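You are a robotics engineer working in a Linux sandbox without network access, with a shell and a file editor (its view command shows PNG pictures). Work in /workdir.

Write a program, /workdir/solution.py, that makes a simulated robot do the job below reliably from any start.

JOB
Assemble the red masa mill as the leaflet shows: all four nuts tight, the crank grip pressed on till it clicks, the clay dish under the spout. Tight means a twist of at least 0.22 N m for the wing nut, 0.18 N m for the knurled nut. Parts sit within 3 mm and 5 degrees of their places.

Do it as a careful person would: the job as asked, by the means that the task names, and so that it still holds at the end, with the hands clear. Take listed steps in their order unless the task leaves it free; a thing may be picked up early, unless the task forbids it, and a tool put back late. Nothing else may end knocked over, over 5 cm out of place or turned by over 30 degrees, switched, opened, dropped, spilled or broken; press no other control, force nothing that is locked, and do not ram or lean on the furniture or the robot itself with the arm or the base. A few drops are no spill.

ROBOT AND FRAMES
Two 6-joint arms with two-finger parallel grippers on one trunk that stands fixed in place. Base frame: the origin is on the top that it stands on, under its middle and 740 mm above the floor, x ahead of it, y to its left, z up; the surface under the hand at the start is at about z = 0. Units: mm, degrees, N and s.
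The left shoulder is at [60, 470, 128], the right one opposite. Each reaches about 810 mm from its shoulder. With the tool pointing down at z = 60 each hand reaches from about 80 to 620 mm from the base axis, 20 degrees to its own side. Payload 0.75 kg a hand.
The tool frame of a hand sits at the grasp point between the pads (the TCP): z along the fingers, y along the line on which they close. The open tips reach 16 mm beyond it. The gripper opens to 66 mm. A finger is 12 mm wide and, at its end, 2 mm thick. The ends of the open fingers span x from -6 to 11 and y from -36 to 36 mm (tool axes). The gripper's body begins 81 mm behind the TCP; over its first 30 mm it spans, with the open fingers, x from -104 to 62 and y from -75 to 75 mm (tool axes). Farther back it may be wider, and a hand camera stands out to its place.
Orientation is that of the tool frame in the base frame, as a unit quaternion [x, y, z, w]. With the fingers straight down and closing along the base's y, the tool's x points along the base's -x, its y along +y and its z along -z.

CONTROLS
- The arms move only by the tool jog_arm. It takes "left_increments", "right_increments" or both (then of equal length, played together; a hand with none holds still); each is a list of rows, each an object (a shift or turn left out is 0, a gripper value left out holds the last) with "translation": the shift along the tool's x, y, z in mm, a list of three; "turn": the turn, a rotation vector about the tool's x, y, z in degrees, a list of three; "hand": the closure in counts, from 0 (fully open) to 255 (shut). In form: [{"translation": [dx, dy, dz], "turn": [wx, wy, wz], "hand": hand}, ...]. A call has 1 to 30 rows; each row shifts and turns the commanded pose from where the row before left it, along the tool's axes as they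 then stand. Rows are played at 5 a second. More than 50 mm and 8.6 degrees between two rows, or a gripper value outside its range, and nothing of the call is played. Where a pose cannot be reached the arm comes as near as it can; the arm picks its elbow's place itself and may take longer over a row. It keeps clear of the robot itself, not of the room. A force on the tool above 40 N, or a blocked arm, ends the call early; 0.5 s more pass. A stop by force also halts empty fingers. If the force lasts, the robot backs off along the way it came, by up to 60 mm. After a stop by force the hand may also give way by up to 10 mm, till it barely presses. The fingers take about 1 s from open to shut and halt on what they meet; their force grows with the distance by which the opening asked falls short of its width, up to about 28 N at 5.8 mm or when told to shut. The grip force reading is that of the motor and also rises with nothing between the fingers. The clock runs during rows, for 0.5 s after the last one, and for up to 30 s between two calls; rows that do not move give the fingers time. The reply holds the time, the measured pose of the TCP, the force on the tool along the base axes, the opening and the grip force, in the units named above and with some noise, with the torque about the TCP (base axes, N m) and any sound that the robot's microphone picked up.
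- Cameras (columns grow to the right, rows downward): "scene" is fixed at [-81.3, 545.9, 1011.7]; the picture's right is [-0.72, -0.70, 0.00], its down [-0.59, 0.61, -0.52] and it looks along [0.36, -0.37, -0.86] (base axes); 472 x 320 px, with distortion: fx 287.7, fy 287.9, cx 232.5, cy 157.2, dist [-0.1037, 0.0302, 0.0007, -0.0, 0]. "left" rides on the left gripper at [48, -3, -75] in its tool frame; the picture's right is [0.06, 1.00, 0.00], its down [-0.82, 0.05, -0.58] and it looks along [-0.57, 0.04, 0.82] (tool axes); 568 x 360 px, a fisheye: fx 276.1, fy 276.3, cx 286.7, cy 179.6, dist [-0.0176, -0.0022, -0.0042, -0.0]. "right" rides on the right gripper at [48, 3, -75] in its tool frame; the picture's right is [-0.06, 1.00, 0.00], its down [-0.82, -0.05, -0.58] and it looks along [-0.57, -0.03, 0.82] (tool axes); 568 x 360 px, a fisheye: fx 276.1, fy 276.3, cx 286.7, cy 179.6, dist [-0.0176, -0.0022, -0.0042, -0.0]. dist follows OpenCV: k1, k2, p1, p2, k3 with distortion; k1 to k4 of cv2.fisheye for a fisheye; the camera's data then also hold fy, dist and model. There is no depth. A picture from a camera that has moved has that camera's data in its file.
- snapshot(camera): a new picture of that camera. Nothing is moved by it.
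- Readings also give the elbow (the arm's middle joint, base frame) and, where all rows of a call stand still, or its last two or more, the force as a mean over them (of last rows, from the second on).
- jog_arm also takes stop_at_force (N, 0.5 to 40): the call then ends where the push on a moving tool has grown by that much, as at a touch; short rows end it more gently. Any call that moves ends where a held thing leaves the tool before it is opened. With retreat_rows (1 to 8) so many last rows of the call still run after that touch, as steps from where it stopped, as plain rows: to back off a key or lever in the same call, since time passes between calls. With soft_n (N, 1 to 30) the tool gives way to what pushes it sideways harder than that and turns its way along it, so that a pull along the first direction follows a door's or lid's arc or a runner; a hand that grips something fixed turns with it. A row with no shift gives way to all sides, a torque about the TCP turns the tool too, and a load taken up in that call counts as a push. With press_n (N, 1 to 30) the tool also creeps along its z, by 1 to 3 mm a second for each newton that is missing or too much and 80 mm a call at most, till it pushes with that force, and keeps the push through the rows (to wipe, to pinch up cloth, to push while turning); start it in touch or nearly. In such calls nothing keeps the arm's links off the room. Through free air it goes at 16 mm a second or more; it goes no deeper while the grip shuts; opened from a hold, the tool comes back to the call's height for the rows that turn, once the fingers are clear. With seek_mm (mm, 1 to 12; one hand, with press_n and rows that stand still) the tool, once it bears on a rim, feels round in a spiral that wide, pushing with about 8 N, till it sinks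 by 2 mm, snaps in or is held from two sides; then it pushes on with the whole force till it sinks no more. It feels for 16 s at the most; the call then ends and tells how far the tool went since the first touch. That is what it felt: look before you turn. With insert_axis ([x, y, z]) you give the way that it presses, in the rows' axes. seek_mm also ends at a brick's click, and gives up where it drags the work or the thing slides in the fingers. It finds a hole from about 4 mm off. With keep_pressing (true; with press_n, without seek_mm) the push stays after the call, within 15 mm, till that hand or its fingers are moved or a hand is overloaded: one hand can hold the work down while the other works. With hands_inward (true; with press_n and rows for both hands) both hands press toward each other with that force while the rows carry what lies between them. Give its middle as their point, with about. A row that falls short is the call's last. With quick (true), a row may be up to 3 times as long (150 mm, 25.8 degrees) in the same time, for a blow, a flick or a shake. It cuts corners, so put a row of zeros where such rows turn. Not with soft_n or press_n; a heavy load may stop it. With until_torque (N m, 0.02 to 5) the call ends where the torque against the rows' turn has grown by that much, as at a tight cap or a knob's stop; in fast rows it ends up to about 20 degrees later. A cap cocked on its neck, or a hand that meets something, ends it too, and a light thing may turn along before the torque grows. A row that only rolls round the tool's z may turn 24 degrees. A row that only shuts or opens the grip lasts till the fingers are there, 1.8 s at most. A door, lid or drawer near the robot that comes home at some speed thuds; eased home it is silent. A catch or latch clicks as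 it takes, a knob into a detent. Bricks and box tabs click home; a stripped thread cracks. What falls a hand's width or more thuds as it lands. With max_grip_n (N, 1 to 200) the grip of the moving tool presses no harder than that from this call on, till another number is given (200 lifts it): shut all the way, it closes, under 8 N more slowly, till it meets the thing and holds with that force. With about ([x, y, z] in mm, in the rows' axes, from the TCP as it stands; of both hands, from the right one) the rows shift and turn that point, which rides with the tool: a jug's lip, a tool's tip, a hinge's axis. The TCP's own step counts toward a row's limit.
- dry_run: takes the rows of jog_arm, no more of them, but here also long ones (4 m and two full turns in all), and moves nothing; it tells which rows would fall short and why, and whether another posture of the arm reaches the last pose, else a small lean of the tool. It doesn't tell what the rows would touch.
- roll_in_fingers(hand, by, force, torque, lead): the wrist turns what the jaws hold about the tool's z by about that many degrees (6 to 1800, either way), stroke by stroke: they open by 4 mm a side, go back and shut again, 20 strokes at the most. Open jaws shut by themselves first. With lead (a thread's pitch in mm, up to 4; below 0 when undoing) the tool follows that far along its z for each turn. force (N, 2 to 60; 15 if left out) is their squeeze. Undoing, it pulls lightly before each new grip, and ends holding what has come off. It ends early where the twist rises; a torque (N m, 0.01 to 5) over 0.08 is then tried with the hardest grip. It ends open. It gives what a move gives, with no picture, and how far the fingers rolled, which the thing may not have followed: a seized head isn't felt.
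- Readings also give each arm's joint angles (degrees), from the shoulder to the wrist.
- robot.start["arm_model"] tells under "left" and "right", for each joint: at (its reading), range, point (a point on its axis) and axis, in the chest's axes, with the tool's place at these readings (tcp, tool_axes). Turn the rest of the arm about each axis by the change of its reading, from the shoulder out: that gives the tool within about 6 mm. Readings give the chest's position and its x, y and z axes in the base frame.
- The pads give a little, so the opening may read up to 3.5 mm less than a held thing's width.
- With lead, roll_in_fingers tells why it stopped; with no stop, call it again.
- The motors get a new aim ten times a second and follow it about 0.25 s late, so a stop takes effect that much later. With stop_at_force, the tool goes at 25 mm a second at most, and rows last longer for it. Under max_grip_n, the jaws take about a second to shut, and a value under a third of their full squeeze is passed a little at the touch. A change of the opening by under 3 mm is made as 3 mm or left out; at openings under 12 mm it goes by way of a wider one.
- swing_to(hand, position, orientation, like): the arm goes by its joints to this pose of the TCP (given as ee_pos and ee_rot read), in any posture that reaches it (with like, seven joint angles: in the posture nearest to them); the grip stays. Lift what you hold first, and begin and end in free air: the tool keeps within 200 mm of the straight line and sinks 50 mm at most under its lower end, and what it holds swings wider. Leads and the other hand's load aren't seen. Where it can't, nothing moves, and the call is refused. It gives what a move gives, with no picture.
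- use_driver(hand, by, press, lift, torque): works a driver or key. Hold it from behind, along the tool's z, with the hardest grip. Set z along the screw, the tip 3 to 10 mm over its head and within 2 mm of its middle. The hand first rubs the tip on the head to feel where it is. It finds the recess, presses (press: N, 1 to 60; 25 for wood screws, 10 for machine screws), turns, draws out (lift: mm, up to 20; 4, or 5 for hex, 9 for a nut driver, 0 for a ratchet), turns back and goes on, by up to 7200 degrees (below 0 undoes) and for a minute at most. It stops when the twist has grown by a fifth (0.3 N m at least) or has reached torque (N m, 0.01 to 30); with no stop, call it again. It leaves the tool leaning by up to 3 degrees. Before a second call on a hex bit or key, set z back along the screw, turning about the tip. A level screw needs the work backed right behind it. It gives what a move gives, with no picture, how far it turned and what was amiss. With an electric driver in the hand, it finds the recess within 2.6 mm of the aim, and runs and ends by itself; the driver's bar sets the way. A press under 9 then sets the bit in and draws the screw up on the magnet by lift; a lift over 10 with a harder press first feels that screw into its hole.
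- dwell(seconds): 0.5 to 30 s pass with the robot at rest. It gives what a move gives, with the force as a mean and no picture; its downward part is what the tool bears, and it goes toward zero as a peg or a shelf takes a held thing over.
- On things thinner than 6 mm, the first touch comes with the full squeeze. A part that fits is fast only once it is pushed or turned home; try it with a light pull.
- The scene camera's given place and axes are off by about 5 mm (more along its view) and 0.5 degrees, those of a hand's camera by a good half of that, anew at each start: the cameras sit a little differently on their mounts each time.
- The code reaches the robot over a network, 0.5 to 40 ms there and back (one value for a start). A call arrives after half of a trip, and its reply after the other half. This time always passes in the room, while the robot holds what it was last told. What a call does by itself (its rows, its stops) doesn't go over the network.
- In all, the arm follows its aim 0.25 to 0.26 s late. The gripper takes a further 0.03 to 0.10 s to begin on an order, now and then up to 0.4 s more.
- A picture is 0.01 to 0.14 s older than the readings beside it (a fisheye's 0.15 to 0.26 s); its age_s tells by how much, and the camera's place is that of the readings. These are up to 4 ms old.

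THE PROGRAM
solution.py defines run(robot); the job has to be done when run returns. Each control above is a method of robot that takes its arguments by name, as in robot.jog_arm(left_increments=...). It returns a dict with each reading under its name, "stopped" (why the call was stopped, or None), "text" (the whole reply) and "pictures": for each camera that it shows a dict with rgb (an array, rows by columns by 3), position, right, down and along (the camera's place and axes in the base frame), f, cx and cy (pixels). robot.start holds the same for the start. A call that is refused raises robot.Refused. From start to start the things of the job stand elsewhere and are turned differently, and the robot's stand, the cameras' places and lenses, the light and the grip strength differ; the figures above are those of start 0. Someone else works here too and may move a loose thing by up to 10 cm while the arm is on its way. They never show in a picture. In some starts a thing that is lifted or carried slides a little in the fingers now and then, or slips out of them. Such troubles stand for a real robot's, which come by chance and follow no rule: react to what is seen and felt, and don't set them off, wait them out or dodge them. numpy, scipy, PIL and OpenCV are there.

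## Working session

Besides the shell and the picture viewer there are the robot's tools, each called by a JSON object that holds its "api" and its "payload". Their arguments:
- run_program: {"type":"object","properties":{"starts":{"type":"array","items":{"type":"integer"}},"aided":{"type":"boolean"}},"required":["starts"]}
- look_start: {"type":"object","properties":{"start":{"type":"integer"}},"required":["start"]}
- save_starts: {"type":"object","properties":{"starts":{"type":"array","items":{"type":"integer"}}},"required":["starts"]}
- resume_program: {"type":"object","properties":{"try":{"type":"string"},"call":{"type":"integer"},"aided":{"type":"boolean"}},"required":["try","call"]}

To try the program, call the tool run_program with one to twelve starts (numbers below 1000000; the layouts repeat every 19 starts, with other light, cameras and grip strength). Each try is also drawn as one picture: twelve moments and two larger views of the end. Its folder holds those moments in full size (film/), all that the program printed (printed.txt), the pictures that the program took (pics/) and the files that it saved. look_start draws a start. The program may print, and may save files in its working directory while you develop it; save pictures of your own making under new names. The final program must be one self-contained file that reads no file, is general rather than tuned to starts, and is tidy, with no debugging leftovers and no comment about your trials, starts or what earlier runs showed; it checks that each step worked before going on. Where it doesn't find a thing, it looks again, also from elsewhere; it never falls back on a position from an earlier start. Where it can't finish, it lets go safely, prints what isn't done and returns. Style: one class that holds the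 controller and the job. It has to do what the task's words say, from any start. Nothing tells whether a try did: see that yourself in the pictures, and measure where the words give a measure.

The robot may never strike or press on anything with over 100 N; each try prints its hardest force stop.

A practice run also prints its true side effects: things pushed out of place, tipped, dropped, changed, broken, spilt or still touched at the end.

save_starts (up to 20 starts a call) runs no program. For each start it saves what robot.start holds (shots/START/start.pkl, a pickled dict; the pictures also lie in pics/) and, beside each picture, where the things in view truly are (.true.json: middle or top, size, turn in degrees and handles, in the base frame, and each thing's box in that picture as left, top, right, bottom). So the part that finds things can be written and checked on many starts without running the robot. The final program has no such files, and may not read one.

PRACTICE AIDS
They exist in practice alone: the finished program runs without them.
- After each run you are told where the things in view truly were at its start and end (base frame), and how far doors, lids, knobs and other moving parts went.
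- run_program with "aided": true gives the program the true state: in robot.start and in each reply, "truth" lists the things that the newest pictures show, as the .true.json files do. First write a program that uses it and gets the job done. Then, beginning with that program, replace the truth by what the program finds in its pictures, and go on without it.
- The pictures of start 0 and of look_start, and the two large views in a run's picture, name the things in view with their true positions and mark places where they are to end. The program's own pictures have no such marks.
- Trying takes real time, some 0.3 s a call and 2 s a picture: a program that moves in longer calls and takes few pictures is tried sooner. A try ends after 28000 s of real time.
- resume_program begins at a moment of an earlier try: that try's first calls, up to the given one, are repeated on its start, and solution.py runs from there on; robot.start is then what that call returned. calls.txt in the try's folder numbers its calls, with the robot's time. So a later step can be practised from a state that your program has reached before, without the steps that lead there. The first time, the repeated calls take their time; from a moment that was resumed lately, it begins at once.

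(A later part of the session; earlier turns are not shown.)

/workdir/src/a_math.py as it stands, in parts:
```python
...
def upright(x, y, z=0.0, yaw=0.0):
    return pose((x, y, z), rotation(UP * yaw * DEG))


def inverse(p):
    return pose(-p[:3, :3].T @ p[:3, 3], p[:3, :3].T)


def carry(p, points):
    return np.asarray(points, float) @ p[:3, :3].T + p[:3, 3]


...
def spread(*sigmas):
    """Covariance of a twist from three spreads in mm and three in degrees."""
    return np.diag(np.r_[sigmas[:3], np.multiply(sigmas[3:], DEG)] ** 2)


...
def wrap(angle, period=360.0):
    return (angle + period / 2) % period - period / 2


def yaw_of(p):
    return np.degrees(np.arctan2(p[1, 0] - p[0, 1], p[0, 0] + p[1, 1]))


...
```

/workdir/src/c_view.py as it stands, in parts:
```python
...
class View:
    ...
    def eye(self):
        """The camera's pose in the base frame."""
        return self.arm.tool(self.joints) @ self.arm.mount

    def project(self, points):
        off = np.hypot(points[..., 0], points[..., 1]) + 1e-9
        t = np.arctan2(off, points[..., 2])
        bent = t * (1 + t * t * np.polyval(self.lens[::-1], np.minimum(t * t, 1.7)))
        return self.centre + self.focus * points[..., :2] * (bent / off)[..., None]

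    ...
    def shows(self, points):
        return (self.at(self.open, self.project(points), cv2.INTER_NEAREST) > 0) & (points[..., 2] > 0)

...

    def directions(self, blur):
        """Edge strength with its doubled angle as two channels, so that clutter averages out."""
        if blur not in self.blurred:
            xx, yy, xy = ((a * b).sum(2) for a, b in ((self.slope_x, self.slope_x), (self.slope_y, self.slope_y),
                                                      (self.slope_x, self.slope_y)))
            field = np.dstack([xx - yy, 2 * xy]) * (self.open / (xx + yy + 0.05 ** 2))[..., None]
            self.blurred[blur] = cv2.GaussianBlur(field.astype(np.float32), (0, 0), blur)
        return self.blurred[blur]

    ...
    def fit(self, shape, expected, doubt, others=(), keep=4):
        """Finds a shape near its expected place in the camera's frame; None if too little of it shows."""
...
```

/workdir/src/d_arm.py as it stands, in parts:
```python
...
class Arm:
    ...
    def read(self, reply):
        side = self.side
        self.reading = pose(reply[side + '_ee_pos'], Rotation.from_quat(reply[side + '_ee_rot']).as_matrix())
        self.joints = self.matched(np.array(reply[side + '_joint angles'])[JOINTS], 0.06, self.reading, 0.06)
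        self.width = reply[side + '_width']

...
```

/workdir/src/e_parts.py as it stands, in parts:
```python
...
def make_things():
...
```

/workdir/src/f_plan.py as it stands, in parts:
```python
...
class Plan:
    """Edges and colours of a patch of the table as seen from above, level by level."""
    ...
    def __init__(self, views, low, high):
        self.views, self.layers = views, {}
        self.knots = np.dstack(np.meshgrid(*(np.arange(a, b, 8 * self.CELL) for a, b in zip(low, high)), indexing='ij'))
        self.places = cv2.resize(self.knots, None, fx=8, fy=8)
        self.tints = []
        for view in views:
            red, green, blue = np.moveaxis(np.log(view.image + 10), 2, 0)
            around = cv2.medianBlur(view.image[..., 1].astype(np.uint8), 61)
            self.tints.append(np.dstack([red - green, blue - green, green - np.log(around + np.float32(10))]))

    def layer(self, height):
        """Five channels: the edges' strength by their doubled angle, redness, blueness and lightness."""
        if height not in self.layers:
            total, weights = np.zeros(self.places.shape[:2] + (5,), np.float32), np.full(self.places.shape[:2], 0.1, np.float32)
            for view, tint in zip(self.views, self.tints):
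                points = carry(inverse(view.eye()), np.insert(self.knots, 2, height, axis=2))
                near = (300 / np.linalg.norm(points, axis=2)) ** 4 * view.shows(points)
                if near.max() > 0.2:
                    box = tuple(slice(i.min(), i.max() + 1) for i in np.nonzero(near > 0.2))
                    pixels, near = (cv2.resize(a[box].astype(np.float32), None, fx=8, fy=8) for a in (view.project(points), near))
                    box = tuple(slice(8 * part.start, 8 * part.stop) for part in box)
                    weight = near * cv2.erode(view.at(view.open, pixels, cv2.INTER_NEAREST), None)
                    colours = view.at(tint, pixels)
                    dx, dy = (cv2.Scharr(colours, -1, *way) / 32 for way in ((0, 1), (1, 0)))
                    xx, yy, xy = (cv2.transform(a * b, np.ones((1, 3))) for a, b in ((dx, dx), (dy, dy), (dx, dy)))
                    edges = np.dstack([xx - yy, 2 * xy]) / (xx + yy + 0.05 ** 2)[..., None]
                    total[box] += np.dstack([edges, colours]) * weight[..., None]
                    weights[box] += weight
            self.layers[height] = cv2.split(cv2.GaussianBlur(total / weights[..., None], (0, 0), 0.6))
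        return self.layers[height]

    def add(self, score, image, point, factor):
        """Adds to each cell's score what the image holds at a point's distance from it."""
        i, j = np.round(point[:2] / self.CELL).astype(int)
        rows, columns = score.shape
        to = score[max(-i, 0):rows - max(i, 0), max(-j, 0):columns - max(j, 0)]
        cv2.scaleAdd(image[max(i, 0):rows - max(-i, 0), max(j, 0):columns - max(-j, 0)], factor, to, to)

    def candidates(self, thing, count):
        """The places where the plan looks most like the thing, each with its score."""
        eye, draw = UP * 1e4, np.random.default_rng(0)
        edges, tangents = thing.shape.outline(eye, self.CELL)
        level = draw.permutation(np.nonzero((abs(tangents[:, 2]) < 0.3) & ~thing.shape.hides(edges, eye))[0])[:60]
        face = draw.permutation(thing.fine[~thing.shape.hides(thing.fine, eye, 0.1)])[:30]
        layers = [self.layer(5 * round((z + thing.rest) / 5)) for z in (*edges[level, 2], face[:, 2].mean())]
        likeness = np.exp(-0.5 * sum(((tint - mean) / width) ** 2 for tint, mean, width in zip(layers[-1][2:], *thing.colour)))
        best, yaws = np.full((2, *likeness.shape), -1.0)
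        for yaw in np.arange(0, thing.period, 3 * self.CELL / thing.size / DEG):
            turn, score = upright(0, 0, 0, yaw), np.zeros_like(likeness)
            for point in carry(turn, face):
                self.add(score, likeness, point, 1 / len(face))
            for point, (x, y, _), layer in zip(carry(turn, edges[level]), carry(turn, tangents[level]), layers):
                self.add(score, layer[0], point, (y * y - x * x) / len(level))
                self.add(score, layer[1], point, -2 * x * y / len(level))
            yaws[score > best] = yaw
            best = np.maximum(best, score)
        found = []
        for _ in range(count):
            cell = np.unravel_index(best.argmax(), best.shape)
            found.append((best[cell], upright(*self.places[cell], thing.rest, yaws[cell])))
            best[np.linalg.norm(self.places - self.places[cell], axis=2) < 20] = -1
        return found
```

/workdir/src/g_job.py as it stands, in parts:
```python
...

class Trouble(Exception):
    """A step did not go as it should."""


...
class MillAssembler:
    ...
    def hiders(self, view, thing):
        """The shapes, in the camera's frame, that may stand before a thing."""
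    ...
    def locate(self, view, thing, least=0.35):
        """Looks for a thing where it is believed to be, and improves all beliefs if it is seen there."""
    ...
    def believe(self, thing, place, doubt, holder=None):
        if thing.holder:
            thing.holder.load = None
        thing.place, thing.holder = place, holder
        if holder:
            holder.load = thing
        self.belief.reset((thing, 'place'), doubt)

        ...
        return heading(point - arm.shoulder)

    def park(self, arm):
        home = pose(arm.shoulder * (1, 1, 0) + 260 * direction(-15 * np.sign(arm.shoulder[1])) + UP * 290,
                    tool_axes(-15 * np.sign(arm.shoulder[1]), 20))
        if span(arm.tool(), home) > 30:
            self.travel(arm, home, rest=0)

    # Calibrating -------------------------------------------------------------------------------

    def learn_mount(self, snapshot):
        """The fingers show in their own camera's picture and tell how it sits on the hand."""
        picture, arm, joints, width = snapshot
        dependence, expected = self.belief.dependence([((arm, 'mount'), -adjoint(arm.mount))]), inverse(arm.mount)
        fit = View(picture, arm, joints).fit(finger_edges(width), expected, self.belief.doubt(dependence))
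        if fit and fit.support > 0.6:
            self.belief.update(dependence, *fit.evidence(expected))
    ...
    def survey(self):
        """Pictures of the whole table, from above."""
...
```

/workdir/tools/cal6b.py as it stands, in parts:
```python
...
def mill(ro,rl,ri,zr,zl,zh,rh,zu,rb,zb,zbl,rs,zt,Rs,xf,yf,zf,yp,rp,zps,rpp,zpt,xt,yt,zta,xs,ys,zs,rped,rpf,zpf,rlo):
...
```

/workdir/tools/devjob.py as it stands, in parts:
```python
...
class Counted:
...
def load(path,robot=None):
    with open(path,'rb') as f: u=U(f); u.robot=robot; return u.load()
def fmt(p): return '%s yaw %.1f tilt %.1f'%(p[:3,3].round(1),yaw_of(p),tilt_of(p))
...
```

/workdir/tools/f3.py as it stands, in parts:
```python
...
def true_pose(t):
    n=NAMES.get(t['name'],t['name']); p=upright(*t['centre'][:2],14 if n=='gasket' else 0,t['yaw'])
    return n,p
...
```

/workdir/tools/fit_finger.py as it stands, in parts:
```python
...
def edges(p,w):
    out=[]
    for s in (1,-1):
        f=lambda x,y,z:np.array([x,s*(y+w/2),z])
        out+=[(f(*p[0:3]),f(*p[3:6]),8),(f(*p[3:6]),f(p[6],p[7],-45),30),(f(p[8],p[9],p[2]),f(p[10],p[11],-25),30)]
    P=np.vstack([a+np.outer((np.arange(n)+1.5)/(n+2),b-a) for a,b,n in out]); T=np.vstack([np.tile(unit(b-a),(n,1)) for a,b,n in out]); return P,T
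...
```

```bash
cd /workdir && python - <<'E'
p='src/f_plan.py'; s=open(p).read()
s=s.replace("""        self.tints = []
""","""        self.free, self.tints = np.ones(self.places.shape[:2], np.float32), []
""")
s=s.replace("""    def add(self, score""","""    def strike(self, points):
        \"\"\"Leaves out the cells under these points, which belong to something known.\"\"\"
        cells = np.round((points[:, :2] - self.places[8, 8]) / self.CELL).astype(int) + 8
        taken = np.zeros_like(self.free)
        taken[tuple(cells[((cells >= 0) & (cells < taken.shape)).all(1)].T)] = 1
        self.free *= 1 - cv2.dilate(taken, np.ones((5, 5)))

    def add(self, score""")
s=s.replace("""        layers = [self.layer(5 * round((z + thing.rest) / 5)) for z in (*edges[level, 2], face[:, 2].mean())]
        likeness = np.exp(-0.5 * sum(((tint - mean) / width) ** 2 for tint, mean, width in zip(layers[-1][2:], *thing.colour)))
""","""        *heights, middle = 5 * np.round((np.r_[edges[level, 2], face[:, 2].mean()] + thing.rest) / 5)
        layers = {height: [channel * self.free for channel in self.layer(height)[:2]] for height in set(heights)}
        unlike = sum(((tint - mean) / width) ** 2 for tint, mean, width in zip(self.layer(middle)[2:], *thing.colour))
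        likeness = np.exp(-unlike / 2) * self.free
""")
s=s.replace("""layer in zip(carry(turn, edges[level]), carry(turn, tangents[level]), layers):
                self.add(score, layer[0], point, (y * y - x * x) / len(level))
                self.add(score, layer[1], point""","""height in zip(carry(turn, edges[level]), carry(turn, tangents[level]), heights):
                self.add(score, layers[height][0], point, (y * y - x * x) / len(level))
                self.add(score, layers[height][1], point""")
s=s.replace("self.layers[height] = cv2.split(cv2.GaussianBlur(total / weights[..., None], (0, 0), 0.6))","""total = (total + np.float32([0, 0, -0.017, -0.01, 0])) / weights[..., None]
            self.layers[height] = cv2.split(cv2.GaussianBlur(total, (0, 0), 0.6))""")
open(p,'w').write(s)
p='src/c_view.py'; s=open(p).read()
s=s.replace('''    def directions(self''','''    def blot(self, points):
        """Leaves out what lies behind a dense cloud of points in the camera's frame."""
        columns, rows = np.round(self.project(points[self.shows(points)])).astype(int).T
        dots = np.zeros_like(self.open)
        dots[rows, columns] = 1
        self.open &= 1 - cv2.erode(cv2.dilate(dots, np.ones((9, 9))), np.ones((7, 7)))

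    def directions(self''')
open(p,'w').write(s)
p='src/g_job.py'; s=open(p).read()
s=s.replace('''    # Calibrating ---''','''    # Searching ---------------------------------------------------------------------------------

    @staticmethod
    def nearest(views, point, count):
        """The views that show a point from closest by."""
        showing = [view for view in views if view.shows(carry(inverse(view.eye()), [point]))[0]]
        return sorted(showing, key=lambda view: np.linalg.norm(view.eye()[:3, 3] - point))[:count]

    def support(self, views, thing):
        """How well the nearest views bear out that a thing is about where it is believed to be."""
        fits = [view.fit(thing.shape, inverse(view.eye()) @ thing.place, spread(1.5, 1.5, 0.3, 0.1, 0.1, 2), self.hiders(view, thing), 2)
                for view in self.nearest(views, thing.place[:3, 3] + UP * 15, 3)]
        return np.mean([fit.support for fit in fits if fit] or [0])

    def search(self, snapshots, things, low, high):
        """Seeks things on a patch of the table, the most telling first, and returns those not found."""
        views = [self.view(snapshot) for snapshot in snapshots]
        for view in views:
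            view.blot(carry(inverse(view.eye()) @ self.mill.place, self.mill.fine))
        plan = Plan(views, low, high)
        for thing in things:
            self.believe(thing, None, 0)
        for thing in self.things:
            if thing.place is not None and not thing.holder:
                plan.strike(carry(thing.place, thing.fine[thing.fine[:, 2] + thing.place[2, 3] < 75]))
        for thing in things:
            rated = []
            for score, thing.place in plan.candidates(thing, 3):
                rated.append((score + self.support(views, thing), score, thing.place))
            rating, _, place = max(rated, key=lambda entry: entry[0])
            self.rated = rated
            self.believe(thing, place if rating > 1.0 else None, ON_TABLE)
            if thing.place is not None:
                for view in self.nearest(views, place[:3, 3] + UP * 15, 3):
                    self.locate(view, thing)
                plan.strike(carry(thing.place, thing.fine))
            self.searched(thing)
        return [thing for thing in things if thing.place is None]

    # Calibrating ---''')
s=s.replace('''

class Trouble''','''ON_TABLE = spread(3, 3, 1.5, 0.4, 0.4, 4)   # the doubt about a part that was just found


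class Trouble''',1).replace("alike\nON_TABLE","alike\nON_TABLE")
open(p,'w').write(s)
E
sed -n 1,16p src/g_job.py
cat > tools/f5.py <<'E'
exec(open('/workdir/tools/f3.py').read().split("if __name__")[0])
ORDER=['dish','gasket','bridge','bronze bush','nylon bush','block','upper plate','hopper','wiper','grinding plate','crank','crank grip','knurled nut','worm','wing nut']
import glob
os.chdir('/workdir/v')
for n in map(int,sys.argv[1:]):
    s,shots,truth=load(sorted(glob.glob(f'/workdir/runs/*_start{n}/survey.pkl'))[-1],Counted(type('R',(),dict(start={},Refused=None))))
    for a,b in zip(s.things,make_things()):
        for k,v in vars(b).items():
            if k!='place': setattr(a,k,v)
    T={}
    for tr in truth:
        name,pl=true_pose(tr)
        if name=='upper plate': pl=upright(pl[0,3]-12.5,pl[1,3],0,0)
        if name=='crank': pl=pl@upright(-54.5,0)
        T.setdefault(name,[]).append(pl)
    def searched(th):
        out=[]
        for r,sc,pl in sorted(s.rated,key=lambda e:-e[0]):
            near=[(k,q) for k,v in T.items() for q in v if np.linalg.norm((q-pl)[:2,3])<14]
            if near and near[0][0]==th.name:
                if not out and th.place is not None: pl=th.place
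                out.append('%.2f/%.2f ok(%s,%.0f)'%(r,sc,(pl-near[0][1])[:3,3].round(),wrap(yaw_of(pl)-yaw_of(near[0][1]),th.period)))
            else: out.append('%.2f/%.2f %s'%(r,sc,near[0][0] if near else pl[:2,3].round()))
        print('  %-14s'%th.name,' | '.join(out[:2]))
    s.searched=searched; t=time.time(); print('start',n,fmt(s.mill.place))
    s.search(shots,[t for k in ORDER for t in s.things if t.name==k],(40,-420),(700,660)); print(time.time()-t)
E
(timeout 500 python -u tools/f5.py 8 5 > v/o1.txt 2>&1 & timeout 500 python -u tools/f5.py 1 2 > v/o2.txt 2>&1; wait); cat v/o1.txt v/o2.txt
```

```text
# ----------------------------------------------------------------------------------------------
# The controller and the job.
# ----------------------------------------------------------------------------------------------

ROOMY = 16.0      # mm kept clear around a hand that travels
TALLEST = 200.0   # nothing on the table is higher; the hands stay above it till they have seen the table
FAR = 40.0        # gaps wider than this count alike
ON_TABLE = spread(3, 3, 1.5, 0.4, 0.4, 4)   # the doubt about a part that was just found


class Trouble(Exception):
    """A step did not go as it should."""


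start 8 [397.6  88.2   0. ] yaw -0.7 tilt 0.0
  dish           2.00/1.41 ok([-3. -2.  2.],-0) | 1.13/0.86 gasket
  gasket         1.70/1.10 ok([ 8.  1. -1.],-0) | 0.79/0.50 [279. 520.]
  bridge         2.13/1.35 ok([ 1. -5. -1.],-1) | 1.41/0.97 [ 561. -137.]
  bronze bush    2.10/1.36 ok([ 0. -1. -3.],0) | 1.37/0.77 nylon bush
  nylon bush     2.21/1.39 ok([-2. -2. -0.],0) | 1.27/0.73 worm
  block          1.68/1.14 ok([-1.  1.  0.],-0) | 1.59/1.07 washer
  upper plate    1.66/0.98 ok([ 6. -2. -3.],-1) | 0.75/0.58 [242. 356.]
  hopper         1.48/0.92 ok([ 9. -1. -2.],-0) | 0.75/0.60 [239. 329.]
  wiper          1.85/1.23 ok([ 2.  1. -2.],-1) | 1.35/1.04 grinding plate
  grinding plate 1.78/1.15 ok([ 5. -0. -1.],-6) | 0.90/0.72 [236. 358.]
  crank          1.83/1.16 ok([ 0. -3. -1.],-0) | 1.48/1.02 [ 435. -157.]
  crank grip     1.73/1.07 [ 380. -131.] | 0.92/0.74 [519.   5.]
  knurled nut    1.39/0.75 [344. -49.] | 1.18/0.63 worm
  worm           1.71/1.05 ok([-1. -3. -1.],-0) | 0.66/0.65 [50. 91.]
  wing nut       1.64/1.11 ok([ 1. -2. -1.],-3) | 1.47/0.87 ok([ 2. -1.  0.],7)
  wing nut       1.47/0.87 ok([ 1. -1. -2.],2) | 1.43/0.83 ok([ 0. -2.  0.],6)
  wing nut       1.43/0.83 ok([ 0. -1. -1.],1) | 0.88/0.67 [269. 521.]
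52.880961418151855
start 5 [400.1  86.7   0. ] yaw -0.5 tilt 0.0
  dish           1.90/1.36 ok([-0. -3. -1.],0) | 1.15/0.87 gasket
  gasket         1.77/1.18 ok([ 7. -4. -1.],0) | 0.81/0.56 [275. 503.]
  bridge         2.09/1.33 ok([ 2. -5. -0.],-1) | 1.33/0.94 [ 551. -233.]
  bronze bush    2.13/1.42 ok([ 4. -3. -2.],0) | 1.37/0.77 nylon bush
  nylon bush     2.16/1.30 ok([ 2. -2.  0.],-0) | 1.32/0.89 grinding plate
  block          1.62/1.13 washer | 1.51/1.04 ok([-0.  2.  0.],0)
  upper plate    1.93/1.31 ok([ 7. -4.  1.],-0) | 0.90/0.80 [437. 367.]
  hopper         1.67/1.16 ok([ 9. -4. -0.],0) | 0.85/0.68 [662. 217.]
  wiper          1.71/1.11 ok([ 7. -3. -1.],-0) | 1.25/0.93 grinding plate
  grinding plate 1.76/1.18 ok([ 6. -3.  1.],5) | 0.94/0.85 [660. 203.]
  crank          1.86/1.27 ok([ 4. -4. -0.],-2) | 1.64/1.20 [ 437. -182.]
  crank grip     1.87/1.18 [468.  -4.] | 0.87/0.70 [ 551. -110.]
  knurled nut    1.59/0.90 [285. -22.] | 1.20/0.67 worm
  worm           1.70/1.12 ok([ 2. -3. -1.],-6) | 1.04/0.96 [668. 197.]
  wing nut       1.59/1.00 ok([ 3. -2. -1.],-2) | 1.54/0.96 ok([ 3. -2.  0.],-2)
  wing nut       1.54/0.96 ok([ 3. -3. -2.],-2) | 1.53/0.94 ok([ 5. -1.  0.],5)
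  wing nut       1.53/0.94 ok([ 5. -1. -1.],1) | 0.79/0.63 [260. 470.]
37.83186173439026
start 1 [388.1  89.7   0. ] yaw 0.1 tilt 0.0
  dish           1.85/1.30 ok([-7.  0. -1.],0) | 1.09/0.77 gasket
  gasket         1.73/1.12 ok([-9. -1.  2.],-0) | 0.81/0.49 [236. 485.]
  bridge         2.06/1.30 ok([-7. -1. -0.],0) | 1.36/0.93 [ 600. -178.]
  bronze bush    2.05/1.34 ok([-7. -2.  0.],-0) | 1.23/0.64 nylon bush
  nylon bush     1.93/1.12 ok([-6. -1.  0.],0) | 1.08/0.65 grinding plate
  block          1.64/1.07 ok([-5.  1.  0.],1) | 1.57/1.03 washer
  upper plate    1.83/1.22 ok([-8. -1.  1.],0) | 0.92/0.77 [618. 212.]
  hopper         1.55/0.97 ok([-8. -1. -0.],0) | 0.94/0.75 [638. 179.]
  wiper          1.98/1.32 ok([-6. -1.  1.],-0) | 1.09/0.94 [650. 221.]
  grinding plate 1.71/1.10 ok([-8. -1.  1.],-3) | 1.02/0.91 [642. 172.]
  crank          1.71/1.01 ok([-8. -1. -1.],0) | 1.51/1.02 [ 515. -160.]
  crank grip     1.61/0.86 [ 383. -112.] | 0.67/0.53 [ 554. -146.]
  knurled nut    1.57/0.92 [284.  23.] | 0.97/0.49 worm
  worm           1.09/0.99 [666. 209.] | 1.07/1.01 [647. 158.]
  wing nut       1.46/0.84 ok([-5.  1. -0.],0) | 1.43/0.79 ok([-7. -2.  0.],2)
  wing nut       1.43/0.79 ok([-5. -2.  0.],1) | 1.42/0.71 ok([-5. -1.  0.],-0)
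  wing nut       1.42/0.71 ok([-6.  0. -2.],-0) | 0.81/0.58 [308. 491.]
49.19261121749878
start 2 [394.1  94.2   0. ] yaw 0.8 tilt 0.0
  dish           1.96/1.43 ok([ 3.  3. -2.],0) | 1.06/0.76 gasket
  gasket         1.85/1.27 ok([-6.  2.  2.],-0) | 0.92/0.58 [246. 503.]
  bridge         2.05/1.38 ok([ 3.  6. -1.],0) | 1.37/1.02 [ 594. -226.]
  bronze bush    2.20/1.48 ok([ 1.  3. -2.],-0) | 1.27/0.77 nylon bush
  nylon bush     2.12/1.39 ok([ 2.  3. -1.],-0) | 1.29/0.83 worm
  block          1.69/1.16 washer | 1.67/1.07 ok([3. 4. 0.],3)
  upper plate    2.02/1.33 ok([-5.  5. -1.],-1) | 1.08/0.93 [638. 286.]
  hopper         1.93/1.31 ok([-7.  5. -0.],0) | 1.15/0.91 [642. 259.]
  wiper          1.73/1.06 ok([-0.  3.  0.],1) | 1.23/1.04 [647. 332.]
  grinding plate 1.16/1.02 [654. 268.] | 1.11/0.98 [651. 298.]
  crank          1.63/1.15 ok([ 0.  5. -3.],1) | 1.54/1.10 [ 476. -178.]
  crank grip     1.71/1.00 [359. -94.] | 0.94/0.50 worm
  knurled nut    1.40/0.76 [320.  -2.] | 1.16/0.68 grinding plate
  worm           1.66/1.13 ok([ 1.  3. -0.],6) | 1.18/1.02 [668. 199.]
  wing nut       1.52/1.02 ok([ 2.  2. -2.],2) | 1.52/0.98 ok([2. 0. 0.],2)
  wing nut       1.52/0.98 ok([ 2.  1. -1.],0) | 1.19/0.59 ok([ 1. -1.  0.],-3)
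  wing nut       1.19/0.59 ok([ 1.  1. -2.],-1) | 0.70/0.49 [233. 508.]
46.360326528549194
```

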